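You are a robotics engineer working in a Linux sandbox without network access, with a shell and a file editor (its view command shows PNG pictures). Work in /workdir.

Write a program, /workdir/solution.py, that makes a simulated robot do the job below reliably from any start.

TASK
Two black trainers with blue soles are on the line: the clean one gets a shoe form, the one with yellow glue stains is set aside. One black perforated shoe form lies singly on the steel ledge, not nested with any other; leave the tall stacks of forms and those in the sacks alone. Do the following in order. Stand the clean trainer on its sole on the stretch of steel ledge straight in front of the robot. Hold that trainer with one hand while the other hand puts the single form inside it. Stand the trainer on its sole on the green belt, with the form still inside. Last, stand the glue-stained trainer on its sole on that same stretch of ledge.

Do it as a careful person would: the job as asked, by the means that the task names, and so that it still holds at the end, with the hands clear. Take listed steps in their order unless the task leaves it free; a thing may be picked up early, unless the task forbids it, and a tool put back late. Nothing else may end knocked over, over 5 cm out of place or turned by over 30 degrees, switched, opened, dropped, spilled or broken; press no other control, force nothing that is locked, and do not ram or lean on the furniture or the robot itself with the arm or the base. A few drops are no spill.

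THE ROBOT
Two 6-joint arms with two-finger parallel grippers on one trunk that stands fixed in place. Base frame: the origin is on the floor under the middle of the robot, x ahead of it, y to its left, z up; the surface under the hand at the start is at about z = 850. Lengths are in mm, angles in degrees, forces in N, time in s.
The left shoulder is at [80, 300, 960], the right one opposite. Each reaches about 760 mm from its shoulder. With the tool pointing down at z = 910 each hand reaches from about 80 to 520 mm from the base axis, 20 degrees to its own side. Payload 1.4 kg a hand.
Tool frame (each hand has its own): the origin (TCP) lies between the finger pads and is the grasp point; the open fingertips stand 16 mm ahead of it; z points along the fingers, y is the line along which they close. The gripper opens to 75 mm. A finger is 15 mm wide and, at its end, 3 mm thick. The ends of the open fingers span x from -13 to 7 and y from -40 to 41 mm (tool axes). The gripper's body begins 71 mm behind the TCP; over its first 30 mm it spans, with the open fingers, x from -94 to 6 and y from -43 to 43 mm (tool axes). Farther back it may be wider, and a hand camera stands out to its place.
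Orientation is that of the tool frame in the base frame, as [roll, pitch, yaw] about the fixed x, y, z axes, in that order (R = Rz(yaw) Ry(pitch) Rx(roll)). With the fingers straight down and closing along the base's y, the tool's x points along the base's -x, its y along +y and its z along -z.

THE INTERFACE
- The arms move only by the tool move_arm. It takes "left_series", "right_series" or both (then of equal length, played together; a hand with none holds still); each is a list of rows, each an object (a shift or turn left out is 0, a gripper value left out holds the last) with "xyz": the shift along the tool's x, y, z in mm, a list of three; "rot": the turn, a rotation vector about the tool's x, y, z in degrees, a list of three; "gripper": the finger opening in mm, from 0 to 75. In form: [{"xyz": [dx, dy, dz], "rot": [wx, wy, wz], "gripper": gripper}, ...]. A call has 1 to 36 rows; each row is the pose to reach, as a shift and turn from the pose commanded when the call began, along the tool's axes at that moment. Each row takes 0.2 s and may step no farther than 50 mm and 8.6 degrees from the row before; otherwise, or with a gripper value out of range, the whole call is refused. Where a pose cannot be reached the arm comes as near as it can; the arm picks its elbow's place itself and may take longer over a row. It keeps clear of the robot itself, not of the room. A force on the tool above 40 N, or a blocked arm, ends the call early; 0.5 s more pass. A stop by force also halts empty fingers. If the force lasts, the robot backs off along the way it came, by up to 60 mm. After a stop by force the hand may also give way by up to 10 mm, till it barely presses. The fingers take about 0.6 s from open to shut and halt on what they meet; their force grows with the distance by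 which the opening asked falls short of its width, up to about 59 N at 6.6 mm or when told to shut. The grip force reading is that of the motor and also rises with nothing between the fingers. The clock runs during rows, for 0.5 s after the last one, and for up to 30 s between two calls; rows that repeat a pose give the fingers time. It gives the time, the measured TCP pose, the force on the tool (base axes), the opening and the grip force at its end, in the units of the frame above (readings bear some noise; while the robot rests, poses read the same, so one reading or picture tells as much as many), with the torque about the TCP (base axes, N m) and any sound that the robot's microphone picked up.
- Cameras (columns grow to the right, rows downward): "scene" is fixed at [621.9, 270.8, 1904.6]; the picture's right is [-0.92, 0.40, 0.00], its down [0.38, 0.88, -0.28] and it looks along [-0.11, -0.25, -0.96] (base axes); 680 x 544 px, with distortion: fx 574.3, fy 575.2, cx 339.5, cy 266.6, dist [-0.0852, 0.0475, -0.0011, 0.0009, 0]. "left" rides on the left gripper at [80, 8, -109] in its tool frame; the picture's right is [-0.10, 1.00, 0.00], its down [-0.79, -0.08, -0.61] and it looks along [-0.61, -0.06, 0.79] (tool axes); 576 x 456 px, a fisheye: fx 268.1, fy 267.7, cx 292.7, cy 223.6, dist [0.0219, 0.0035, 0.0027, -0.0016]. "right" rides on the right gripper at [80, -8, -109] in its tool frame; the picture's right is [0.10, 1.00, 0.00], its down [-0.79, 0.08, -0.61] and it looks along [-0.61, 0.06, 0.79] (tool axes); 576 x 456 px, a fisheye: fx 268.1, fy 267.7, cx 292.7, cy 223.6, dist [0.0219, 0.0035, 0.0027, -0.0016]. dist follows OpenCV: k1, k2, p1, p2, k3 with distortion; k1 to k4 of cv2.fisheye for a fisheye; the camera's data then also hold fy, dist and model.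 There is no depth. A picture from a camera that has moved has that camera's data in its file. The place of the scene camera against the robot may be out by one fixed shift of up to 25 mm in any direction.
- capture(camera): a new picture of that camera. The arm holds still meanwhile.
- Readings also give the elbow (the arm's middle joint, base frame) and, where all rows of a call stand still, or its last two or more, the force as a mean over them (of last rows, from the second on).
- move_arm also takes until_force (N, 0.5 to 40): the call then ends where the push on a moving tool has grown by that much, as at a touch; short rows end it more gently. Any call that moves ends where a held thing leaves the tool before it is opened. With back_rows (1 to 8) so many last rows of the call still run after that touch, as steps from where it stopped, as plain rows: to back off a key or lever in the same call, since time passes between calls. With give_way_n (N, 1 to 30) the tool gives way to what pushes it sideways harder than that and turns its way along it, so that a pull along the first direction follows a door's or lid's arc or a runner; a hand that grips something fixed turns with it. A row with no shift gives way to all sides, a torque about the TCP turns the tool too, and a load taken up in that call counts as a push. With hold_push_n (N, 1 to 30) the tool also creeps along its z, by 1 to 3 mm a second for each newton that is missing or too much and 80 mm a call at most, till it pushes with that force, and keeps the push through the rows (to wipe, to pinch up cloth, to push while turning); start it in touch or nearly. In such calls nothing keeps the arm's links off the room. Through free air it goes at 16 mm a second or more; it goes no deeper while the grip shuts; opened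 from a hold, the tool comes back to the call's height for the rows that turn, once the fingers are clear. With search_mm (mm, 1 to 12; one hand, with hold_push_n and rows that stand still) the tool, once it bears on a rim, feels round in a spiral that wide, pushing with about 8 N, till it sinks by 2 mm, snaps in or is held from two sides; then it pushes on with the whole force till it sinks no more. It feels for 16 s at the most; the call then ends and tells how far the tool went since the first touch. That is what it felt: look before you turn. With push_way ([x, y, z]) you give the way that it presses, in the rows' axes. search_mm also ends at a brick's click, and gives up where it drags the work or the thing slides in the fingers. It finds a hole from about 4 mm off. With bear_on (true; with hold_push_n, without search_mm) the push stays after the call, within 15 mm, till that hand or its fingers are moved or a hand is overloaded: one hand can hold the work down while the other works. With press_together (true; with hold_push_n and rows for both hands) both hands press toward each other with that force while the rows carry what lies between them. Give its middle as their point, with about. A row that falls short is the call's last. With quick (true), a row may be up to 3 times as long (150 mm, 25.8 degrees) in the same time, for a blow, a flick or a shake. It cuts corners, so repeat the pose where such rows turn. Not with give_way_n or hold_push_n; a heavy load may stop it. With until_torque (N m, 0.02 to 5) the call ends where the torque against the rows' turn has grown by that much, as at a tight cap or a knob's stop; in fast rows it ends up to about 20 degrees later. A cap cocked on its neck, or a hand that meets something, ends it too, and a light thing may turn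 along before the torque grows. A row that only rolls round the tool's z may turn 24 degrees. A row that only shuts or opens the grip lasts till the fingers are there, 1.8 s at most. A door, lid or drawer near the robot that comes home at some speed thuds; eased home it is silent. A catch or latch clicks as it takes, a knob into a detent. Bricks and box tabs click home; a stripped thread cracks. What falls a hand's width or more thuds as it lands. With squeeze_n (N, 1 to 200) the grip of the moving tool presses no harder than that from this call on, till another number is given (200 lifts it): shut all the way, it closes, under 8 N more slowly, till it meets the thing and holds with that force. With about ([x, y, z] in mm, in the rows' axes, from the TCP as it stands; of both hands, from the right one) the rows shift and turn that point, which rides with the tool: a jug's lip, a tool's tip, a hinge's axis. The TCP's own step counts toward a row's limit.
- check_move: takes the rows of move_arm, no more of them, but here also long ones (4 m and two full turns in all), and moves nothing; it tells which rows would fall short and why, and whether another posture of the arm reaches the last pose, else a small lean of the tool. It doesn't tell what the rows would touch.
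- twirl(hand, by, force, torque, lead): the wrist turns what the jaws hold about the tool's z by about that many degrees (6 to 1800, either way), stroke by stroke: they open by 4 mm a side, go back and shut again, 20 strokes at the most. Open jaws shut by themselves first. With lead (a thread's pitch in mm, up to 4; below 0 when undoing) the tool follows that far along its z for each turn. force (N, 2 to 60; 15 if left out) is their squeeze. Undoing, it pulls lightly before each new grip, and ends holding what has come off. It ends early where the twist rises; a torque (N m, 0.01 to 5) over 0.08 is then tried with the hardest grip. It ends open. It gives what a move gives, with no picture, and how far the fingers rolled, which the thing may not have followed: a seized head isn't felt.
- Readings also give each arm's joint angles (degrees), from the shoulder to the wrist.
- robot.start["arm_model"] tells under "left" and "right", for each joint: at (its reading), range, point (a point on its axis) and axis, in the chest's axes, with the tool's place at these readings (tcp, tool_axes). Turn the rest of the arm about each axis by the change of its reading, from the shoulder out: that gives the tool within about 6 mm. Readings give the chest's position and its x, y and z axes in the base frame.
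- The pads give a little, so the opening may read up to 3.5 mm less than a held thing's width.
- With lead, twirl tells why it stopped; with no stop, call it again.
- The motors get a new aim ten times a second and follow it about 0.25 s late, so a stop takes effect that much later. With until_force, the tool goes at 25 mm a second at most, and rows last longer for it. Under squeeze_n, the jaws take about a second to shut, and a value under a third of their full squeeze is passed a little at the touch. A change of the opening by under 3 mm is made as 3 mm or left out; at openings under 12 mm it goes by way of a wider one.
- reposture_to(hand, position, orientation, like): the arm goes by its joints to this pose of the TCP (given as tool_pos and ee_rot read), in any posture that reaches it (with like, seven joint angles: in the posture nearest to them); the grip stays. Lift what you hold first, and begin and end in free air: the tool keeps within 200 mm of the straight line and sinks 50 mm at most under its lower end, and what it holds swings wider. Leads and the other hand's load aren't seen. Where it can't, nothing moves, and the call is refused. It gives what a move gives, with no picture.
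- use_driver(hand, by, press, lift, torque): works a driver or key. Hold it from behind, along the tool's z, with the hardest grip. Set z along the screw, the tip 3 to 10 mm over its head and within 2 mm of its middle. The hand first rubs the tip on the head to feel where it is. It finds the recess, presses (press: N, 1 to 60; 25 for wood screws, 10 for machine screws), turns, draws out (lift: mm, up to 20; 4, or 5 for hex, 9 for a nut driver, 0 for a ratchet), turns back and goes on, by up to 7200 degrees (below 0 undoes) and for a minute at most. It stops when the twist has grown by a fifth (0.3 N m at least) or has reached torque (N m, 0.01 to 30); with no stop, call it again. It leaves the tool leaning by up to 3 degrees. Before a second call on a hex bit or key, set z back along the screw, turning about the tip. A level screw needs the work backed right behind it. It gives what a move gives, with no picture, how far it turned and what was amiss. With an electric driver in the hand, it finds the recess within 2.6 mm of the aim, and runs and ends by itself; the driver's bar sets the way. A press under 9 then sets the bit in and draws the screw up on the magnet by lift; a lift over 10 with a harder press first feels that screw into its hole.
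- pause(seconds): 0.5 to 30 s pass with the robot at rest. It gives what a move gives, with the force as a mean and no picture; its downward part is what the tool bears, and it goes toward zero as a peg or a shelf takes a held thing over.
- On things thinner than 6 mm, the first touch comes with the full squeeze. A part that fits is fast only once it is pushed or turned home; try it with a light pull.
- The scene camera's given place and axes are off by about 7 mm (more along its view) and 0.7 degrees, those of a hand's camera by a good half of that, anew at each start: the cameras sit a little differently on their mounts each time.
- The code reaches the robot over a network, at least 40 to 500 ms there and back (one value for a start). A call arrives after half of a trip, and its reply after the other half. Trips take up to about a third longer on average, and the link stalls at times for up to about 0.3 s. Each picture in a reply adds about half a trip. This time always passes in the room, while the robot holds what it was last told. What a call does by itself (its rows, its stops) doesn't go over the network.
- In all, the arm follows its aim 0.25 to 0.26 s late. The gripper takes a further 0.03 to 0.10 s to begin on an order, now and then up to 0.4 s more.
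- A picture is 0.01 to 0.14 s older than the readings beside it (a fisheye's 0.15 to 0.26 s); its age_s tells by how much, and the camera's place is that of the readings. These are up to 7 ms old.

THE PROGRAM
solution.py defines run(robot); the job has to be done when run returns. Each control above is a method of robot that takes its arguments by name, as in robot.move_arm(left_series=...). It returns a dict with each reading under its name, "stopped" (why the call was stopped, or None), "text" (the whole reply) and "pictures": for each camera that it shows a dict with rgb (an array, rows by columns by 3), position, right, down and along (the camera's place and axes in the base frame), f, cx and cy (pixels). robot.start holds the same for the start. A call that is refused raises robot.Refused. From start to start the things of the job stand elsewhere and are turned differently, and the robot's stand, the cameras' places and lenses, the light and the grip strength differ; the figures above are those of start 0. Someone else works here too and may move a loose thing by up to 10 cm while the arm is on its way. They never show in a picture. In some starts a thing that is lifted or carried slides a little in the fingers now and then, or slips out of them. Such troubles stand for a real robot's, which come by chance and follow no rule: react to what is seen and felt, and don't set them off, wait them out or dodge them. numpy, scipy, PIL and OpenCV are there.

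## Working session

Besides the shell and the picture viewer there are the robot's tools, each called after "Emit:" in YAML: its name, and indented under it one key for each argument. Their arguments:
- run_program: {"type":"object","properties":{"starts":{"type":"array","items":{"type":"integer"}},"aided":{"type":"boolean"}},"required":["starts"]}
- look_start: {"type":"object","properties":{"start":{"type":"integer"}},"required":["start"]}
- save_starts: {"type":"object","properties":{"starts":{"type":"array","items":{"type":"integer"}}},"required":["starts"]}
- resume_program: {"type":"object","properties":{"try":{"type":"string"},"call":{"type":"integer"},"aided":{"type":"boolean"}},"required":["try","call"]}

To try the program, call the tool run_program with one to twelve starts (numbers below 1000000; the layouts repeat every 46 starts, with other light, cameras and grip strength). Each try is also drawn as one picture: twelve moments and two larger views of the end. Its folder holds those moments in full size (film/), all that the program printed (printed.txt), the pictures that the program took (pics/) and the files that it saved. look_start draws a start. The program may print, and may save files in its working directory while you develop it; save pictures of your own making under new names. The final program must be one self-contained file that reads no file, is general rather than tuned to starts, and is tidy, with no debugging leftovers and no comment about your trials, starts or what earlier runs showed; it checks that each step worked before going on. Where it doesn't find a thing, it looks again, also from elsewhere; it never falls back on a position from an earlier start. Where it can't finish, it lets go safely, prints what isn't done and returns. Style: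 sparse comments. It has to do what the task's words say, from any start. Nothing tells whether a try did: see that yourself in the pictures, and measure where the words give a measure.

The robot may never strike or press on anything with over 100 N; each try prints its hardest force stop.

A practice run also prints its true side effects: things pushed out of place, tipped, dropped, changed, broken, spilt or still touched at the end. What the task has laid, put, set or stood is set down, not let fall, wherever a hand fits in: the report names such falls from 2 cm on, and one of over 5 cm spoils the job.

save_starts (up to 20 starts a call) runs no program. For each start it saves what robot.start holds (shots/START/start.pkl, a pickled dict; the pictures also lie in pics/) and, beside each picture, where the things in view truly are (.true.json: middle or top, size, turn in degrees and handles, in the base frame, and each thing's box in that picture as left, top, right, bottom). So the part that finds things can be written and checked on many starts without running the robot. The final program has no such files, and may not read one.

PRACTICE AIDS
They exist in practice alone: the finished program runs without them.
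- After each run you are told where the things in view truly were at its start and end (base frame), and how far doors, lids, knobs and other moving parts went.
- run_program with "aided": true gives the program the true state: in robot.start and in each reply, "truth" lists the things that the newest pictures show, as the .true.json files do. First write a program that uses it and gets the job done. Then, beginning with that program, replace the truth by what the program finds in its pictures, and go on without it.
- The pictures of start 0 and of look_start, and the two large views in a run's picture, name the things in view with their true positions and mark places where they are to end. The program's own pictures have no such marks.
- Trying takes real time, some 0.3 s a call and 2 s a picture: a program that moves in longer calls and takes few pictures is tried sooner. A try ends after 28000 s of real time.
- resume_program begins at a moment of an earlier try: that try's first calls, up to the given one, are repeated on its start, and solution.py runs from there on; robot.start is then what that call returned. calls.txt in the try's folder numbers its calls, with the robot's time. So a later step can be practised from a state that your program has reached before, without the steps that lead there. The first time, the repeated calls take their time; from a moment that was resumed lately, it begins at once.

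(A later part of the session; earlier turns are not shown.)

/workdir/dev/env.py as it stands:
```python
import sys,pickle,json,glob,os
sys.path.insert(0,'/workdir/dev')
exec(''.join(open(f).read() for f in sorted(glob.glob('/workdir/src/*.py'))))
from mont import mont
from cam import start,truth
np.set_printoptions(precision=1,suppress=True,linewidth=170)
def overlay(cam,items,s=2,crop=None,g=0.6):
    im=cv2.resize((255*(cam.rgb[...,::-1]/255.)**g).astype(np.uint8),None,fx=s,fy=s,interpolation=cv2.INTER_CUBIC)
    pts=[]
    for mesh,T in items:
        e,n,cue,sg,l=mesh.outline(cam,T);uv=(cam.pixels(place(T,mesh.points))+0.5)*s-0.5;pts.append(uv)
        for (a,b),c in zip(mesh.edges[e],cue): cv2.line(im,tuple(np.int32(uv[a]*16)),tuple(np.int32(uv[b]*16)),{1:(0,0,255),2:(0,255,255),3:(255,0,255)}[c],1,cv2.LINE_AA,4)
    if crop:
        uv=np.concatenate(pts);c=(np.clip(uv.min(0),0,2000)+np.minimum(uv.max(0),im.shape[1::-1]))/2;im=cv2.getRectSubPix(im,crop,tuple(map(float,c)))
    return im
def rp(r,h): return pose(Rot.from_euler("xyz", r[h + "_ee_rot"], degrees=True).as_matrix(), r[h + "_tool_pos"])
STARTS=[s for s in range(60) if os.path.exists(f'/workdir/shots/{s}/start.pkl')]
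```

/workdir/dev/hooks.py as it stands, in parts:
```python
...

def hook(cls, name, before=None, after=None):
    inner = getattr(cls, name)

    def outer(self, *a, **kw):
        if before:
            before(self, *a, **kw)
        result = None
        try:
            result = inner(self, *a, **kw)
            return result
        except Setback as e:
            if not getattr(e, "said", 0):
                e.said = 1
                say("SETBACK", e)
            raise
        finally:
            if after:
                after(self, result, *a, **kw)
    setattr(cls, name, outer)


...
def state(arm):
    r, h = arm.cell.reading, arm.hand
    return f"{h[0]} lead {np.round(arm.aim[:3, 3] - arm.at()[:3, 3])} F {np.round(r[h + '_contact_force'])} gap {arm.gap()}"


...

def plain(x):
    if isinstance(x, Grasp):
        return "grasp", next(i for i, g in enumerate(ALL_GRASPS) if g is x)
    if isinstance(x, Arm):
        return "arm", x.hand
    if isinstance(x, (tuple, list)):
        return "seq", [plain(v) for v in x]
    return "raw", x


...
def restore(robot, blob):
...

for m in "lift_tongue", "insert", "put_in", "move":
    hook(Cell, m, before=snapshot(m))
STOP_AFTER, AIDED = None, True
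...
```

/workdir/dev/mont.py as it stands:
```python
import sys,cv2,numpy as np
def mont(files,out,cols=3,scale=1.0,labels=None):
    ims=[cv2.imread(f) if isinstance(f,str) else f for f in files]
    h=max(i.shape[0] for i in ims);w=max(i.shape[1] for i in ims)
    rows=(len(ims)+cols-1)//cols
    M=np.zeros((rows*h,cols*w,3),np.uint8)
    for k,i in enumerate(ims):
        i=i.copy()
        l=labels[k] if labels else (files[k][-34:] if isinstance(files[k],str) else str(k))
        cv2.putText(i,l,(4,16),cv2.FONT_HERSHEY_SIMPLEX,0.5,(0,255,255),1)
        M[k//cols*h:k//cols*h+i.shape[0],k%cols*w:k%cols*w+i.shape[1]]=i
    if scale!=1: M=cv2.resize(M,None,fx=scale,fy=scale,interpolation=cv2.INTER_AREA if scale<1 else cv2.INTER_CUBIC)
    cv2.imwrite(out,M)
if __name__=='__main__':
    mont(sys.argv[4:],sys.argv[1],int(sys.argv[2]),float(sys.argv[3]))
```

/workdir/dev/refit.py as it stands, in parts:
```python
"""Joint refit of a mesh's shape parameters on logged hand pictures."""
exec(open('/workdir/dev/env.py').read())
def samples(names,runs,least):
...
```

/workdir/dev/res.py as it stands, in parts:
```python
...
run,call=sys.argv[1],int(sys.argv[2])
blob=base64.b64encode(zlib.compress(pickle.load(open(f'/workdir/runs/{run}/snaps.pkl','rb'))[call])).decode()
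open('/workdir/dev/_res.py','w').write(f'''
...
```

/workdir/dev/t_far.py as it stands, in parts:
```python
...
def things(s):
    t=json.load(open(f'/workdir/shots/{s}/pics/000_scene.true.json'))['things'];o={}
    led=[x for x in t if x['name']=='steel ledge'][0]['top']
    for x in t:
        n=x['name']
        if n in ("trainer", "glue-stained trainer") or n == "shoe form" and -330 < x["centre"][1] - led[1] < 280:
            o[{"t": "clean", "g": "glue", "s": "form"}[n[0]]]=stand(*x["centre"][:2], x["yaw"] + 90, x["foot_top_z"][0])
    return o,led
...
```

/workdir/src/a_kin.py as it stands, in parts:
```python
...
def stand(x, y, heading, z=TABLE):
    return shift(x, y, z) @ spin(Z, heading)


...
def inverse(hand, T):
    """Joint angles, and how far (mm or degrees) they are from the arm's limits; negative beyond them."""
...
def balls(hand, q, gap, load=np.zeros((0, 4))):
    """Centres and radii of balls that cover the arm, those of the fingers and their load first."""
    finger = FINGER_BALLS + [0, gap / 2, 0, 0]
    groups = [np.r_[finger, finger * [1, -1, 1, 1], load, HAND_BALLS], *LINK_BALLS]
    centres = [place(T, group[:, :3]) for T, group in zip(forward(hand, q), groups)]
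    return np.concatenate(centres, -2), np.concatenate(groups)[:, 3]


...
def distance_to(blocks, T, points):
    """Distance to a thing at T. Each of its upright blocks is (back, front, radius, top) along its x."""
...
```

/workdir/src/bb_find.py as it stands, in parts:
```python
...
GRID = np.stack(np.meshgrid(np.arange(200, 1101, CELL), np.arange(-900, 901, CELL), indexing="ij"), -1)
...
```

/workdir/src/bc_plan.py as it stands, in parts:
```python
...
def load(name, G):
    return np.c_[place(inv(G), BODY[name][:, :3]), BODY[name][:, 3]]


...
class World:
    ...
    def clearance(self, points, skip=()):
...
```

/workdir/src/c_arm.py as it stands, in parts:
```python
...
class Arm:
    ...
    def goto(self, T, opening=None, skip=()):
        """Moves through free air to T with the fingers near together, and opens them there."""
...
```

View /workdir/view/a.png

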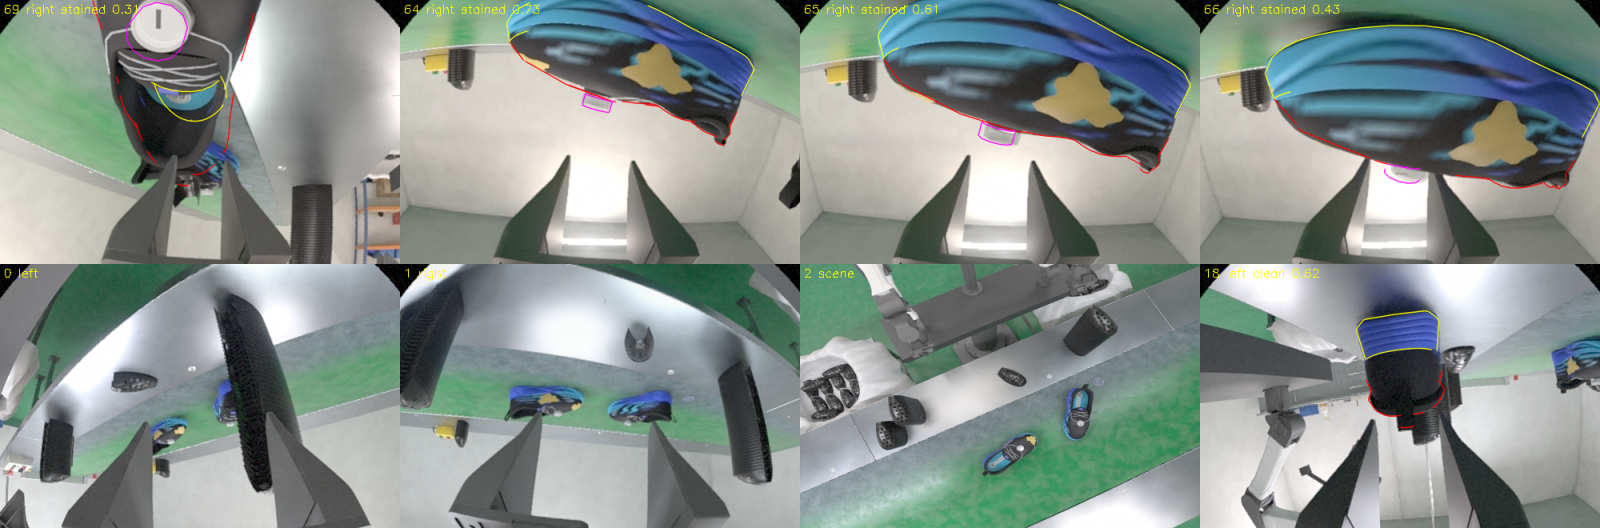

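```bash
cd /workdir; cat > dev/stk.py <<'E'
import pickle,sys
L=pickle.load(open(f'/workdir/runs/{sys.argv[1]}/log.pkl','rb'));yl=pickle.load(open(f'/workdir/runs/{sys.argv[1]}/state.pkl','rb'))['ledge'][1];last={}
for i,(tag,c,r) in enumerate(L):
    for x in r.get('truth') or []:
        if x['name']=='shoe form' and not -350<x['centre'][1]-yl<310:
            k=('L' if x['centre'][1]>yl else 'R' if x['centre'][1]-yl>-450 else 'RR');v=(*x['centre'][:2],x['yaw'])
            if k not in last or max(abs(a-b) for a,b in zip(v,last[k][0]))>3: print(k,'picture',i,tag,c,v,'last seen unmoved',last.get(k,[0,None])[1])
            last[k]=v,i
E
python dev/stk.py 021_start7; dev/lg 021_start7 | sed -n '24,42p' | cut -c1-150; python dev/mont.py view/a.png 3 0.6 runs/021_start7/film/0[3-5]*.png
```

```text
L picture 0  left (434.0, 246.0, -77.0) last seen unmoved None
R picture 6 followed scene (427.0, -495.0, -100.0) last seen unmoved None
L picture 18 clean 0.62 left (474.0, 233.0, -25.0) last seen unmoved 17
 94 61 TRUE clean 626 11 908 h-40 t5 z845
 98 65 letgo r lead [2 -4 -14] F [2 2 1] gap 11.6
 108 71 TRUE clean 626 16 904 h-40 t1 z847
 108 71 world form 497,-304,88 | clean 628,22,-39 | stained 779,-245,102
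 108 71 SNAP move
 108 71 MOVE clean left wall0/45 375,-155,-90 1.4
 121 75 look#13 clean 0.73 [4 -1.8 0.2 -16.1 -11.8 -4.2 0.3] tcp [-72.3 -29.7 105.9] lead [2 1 -3]
 125 79 look#14 clean 0.88 [4 -0.5 -3.1 -17.9 -1.9 -0.4 2.3] tcp [-52.4 -34.3 98 ] lead [-1 -2 -2]
 130 84 look#15 clean 0.77 [3.7 -0.5 -2.7 -18.3 -3.1 -1.7 -0.2] tcp [-51.5 -35.9 63.5] lead [1 -1 10]
 133 86 taken l lead [3 1 9] F [0 -0 1] gap 4.8
 139 90 followed l lead [2 -10 16] F [-4 6 -5] gap 4.8
 139 91 TRUE clean 385 -143 946 h-89 t6 z884
 143 94 letgo l lead [4 -10 6] F [1 -0 -0] gap 4.8
 154 100 TRUE clean 391 -152 905 h-89 t0 z850
 154 100 world form 497,-304,88 | clean 393,-150,-88 | stained 779,-245,102
 154 100 SNAP put_in
 154 100 FILL right form180/90 tab0/24
 166 104 look#18 clean 0.62 [0.3 -2.1 -0.9 -7.7 -1.3 1.3 0.8] tcp [-173.2 -1 106.6] lead [3 -1 1]
 171 109 look#19 clean 0.62 [-0 -2.8 -0.9 -10.8 -2.4 3.2 0.3] tcp [-148.8 2.1 105.1] lead [-1 -1 -6]
```

View /workdir/view/a.png

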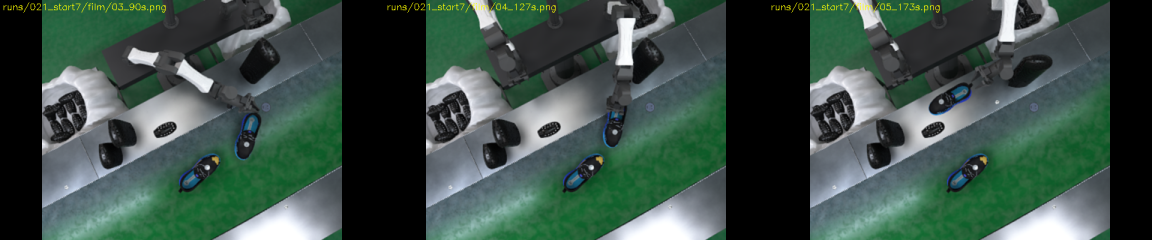

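```bash
cd /workdir; cat > dev/snap.py <<'E'
exec(open('/workdir/dev/env.py').read())
exec(open('/workdir/dev/hooks.py').read().split("for m in \"lift")[0].split("def hook")[0]);src=open('/workdir/dev/hooks.py').read();exec(src[src.index("def plain"):src.index("for m in \"lift")]);AIDED=False
class Fake:
    start={};Refused=KeyError
def snap(run,call):
    return restore(Fake(),pickle.load(open(f'/workdir/runs/{run}/snaps.pkl','rb'))[call])
E
python - <<'E'
exec(open('/workdir/dev/snap.py').read())
cell,m,args=snap('021_start7',100);w=cell.world;arm=cell.arms['left'];paths=[]
arm.play=lambda path,*a,**k:paths.append(np.array(path))
arm.goto(w.things['clean']@args[2].poses[0])
q=inverse('left',paths[0])[0];c,r=arm.balls(q)
d=distance_to([(-34,30,35,330)],stand(436,246,12),c)-r;own=w.clearance(c)-r
for k in range(0,len(q),2): print(q[k],paths[0][k][:3,3],'true %.0f ball %d'%(d[k].min(),d[k].argmin()),'seen %.0f'%own[k].min())
m=w.to_stacks<0;print(GRID[m&(GRID[...,1]>0)].min(0),GRID[m&(GRID[...,1]>0)].max(0))
L=pickle.load(open('/workdir/runs/021_start7/log.pkl','rb'))
import json
print(json.dumps({k:v for k,v in L[18][2].items() if k not in('pictures','truth')})[:300])
print([x for x in L[0][2]['truth'] if x['name']=='shoe form'][:2])
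E
grep -n "^10[01] \|^99 " runs/021_start7/calls.txt; python dev/mont.py view/a.png 2 1.1 runs/021_start7/film/0[45]*.png
```

```text
[ -0.9 -43.7 125.3  59.1  -1.3   0.2] [ 249.8  293.2 1032.4] true 97 ball 13 seen 97
[ -4.7 -38.4 126.5  55.7  -6.7   1. ] [ 263.2  264.6 1016.2] true 77 ball 13 seen 74
[ -9.4 -31.8 128.   51.3 -13.3   1.9] [272.1 227.4 994.9] true 50 ball 12 seen 45
[-13.2 -26.6 129.2  47.9 -18.6   2.7] [272.9 197.4 977.3] true 35 ball 12 seen 34
[-14.7 -24.5 129.6  46.3 -20.5   3. ] [273.4 185.8 971.5] true 32 ball 12 seen 30
[-16.3 -22.3 129.6  44.1 -22.3   3.4] [276.4 173.1 967.3] true 29 ball 12 seen 27
[-17.6 -20.7 129.5  42.3 -23.6   3.7] [278.9 163.2 964.3] true 28 ball 12 seen 24
[-19.8 -17.8 129.3  39.1 -25.7   4.3] [282.9 145.8 959.5] true 28 ball 20 seen 26
[-21.1 -16.2 129.   37.  -26.7   4.6] [287.1 135.5 958.2] true 26 ball 20 seen 24
[-22.7 -14.2 128.2  33.7 -27.5   5.1] [295.9 121.5 959.4] true 26 ball 20 seen 24
[-23.5 -12.8 127.4  32.  -28.6   6.8] [301.7 113.  960.7] true 25 ball 20 seen 23
[-24.5  -9.9 125.3  29.4 -31.6  13.2] [313.5  97.6 964.5] true 24 ball 20 seen 22
[-25.8  -6.3 122.7  26.2 -35.4  21.2] [327.8  77.2 969. ] true 26 ball 20 seen 28
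[-26.9  -3.4 120.6  23.7 -38.5  27.6] [338.6  60.1 972.6] true 30 ball 20 seen 33
[-26.8  -1.3 119.5  21.8 -40.9  30.4] [346.2  52.  972.9] true 30 ball 20 seen 32
[-25.3   4.  117.5  16.9 -47.5  35.1] [365.5  38.2 970. ] true 20 ball 19 seen 22
[-23.8   9.3 115.5  12.  -54.1  39.7] [383.9  26.9 966.1] true 11 ball 18 seen 12
[370. 200.] [490. 285.]
99:99 153.6 s move_arm
100:100 153.8 s capture
101:101 163.8 s move_armTraceback (most recent call last):
  File "<stdin>", line 11, in <module>
    return _default_encoder.encode(obj)
           ~~~~~~~~~~~~~~~~~~~~~~~^^^^^
    chunks = self.iterencode(o, _one_shot=True)
    return _iterencode(o, 0)
    raise TypeError(f'Object of type {o.__class__.__name__} '
                    f'is not JSON serializable')
TypeError: Object of type ndarray is not JSON serializable
```

View /workdir/view/a.png

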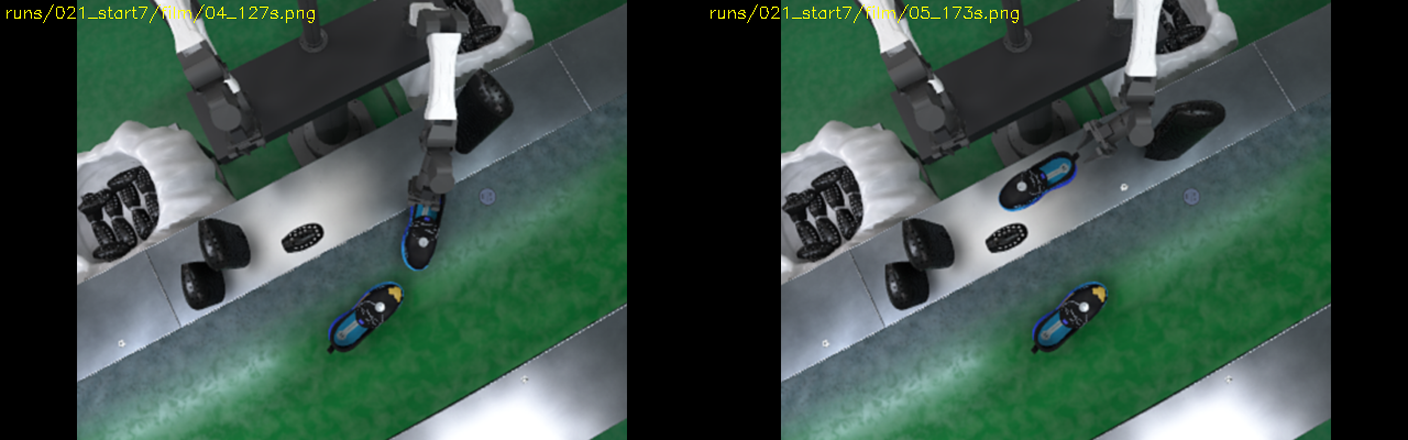

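```bash
cd /workdir; wc -l src/*.py; ls dev runs | head -100
```

```text
  235 src/a_kin.py
  295 src/b_vis.py
  119 src/bb_find.py
  268 src/bc_plan.py
  149 src/c_arm.py
  298 src/d_job.py
 1364 total
dev:
cam.py
crops.py
env.py
fingfit.py
form_p.npy
hooks.py
kin.py
lg
mk.sh
mont.py
old
reach.py
rect.py
refit.py
res.py
s_ins.py
sfm.py
shape0.py
shape_F.npy
shape_T.npy
shapefit.py
shapes.py
showlog.py
snap.py
stk.py
sub.py
summ.py
t_far.py
t_find.py
t_fit.py
t_form.py
t_ins.py
t_kin.py
t_pick.py
t_plan.py
t_st.py
t_surv.py
vis.py
x1.py
x2.py
x3.py
x4.py
x5.py
x6.py
x7.py
x8.py
x9.py
xl.py
xlib.py
xvis.py

runs:
004_start38
005_start19
006_start19
007_start19
008_start19
009_start19
010_start19
011_start19
012_start19
013_start19
013_start9
014_start19
014_start9
015_start1
015_start23
016_start1
016_start15
016_start16
016_start2
016_start23
017_start11
017_start14
017_start25
017_start28
017_start37
017_start45
017_start53
017_start62
018_start1
018_start17
018_start42
019_start42
020_start17
020_start20
020_start23
020_start30
021_start0
021_start14
021_start17
021_start2
021_start25
021_start7
```

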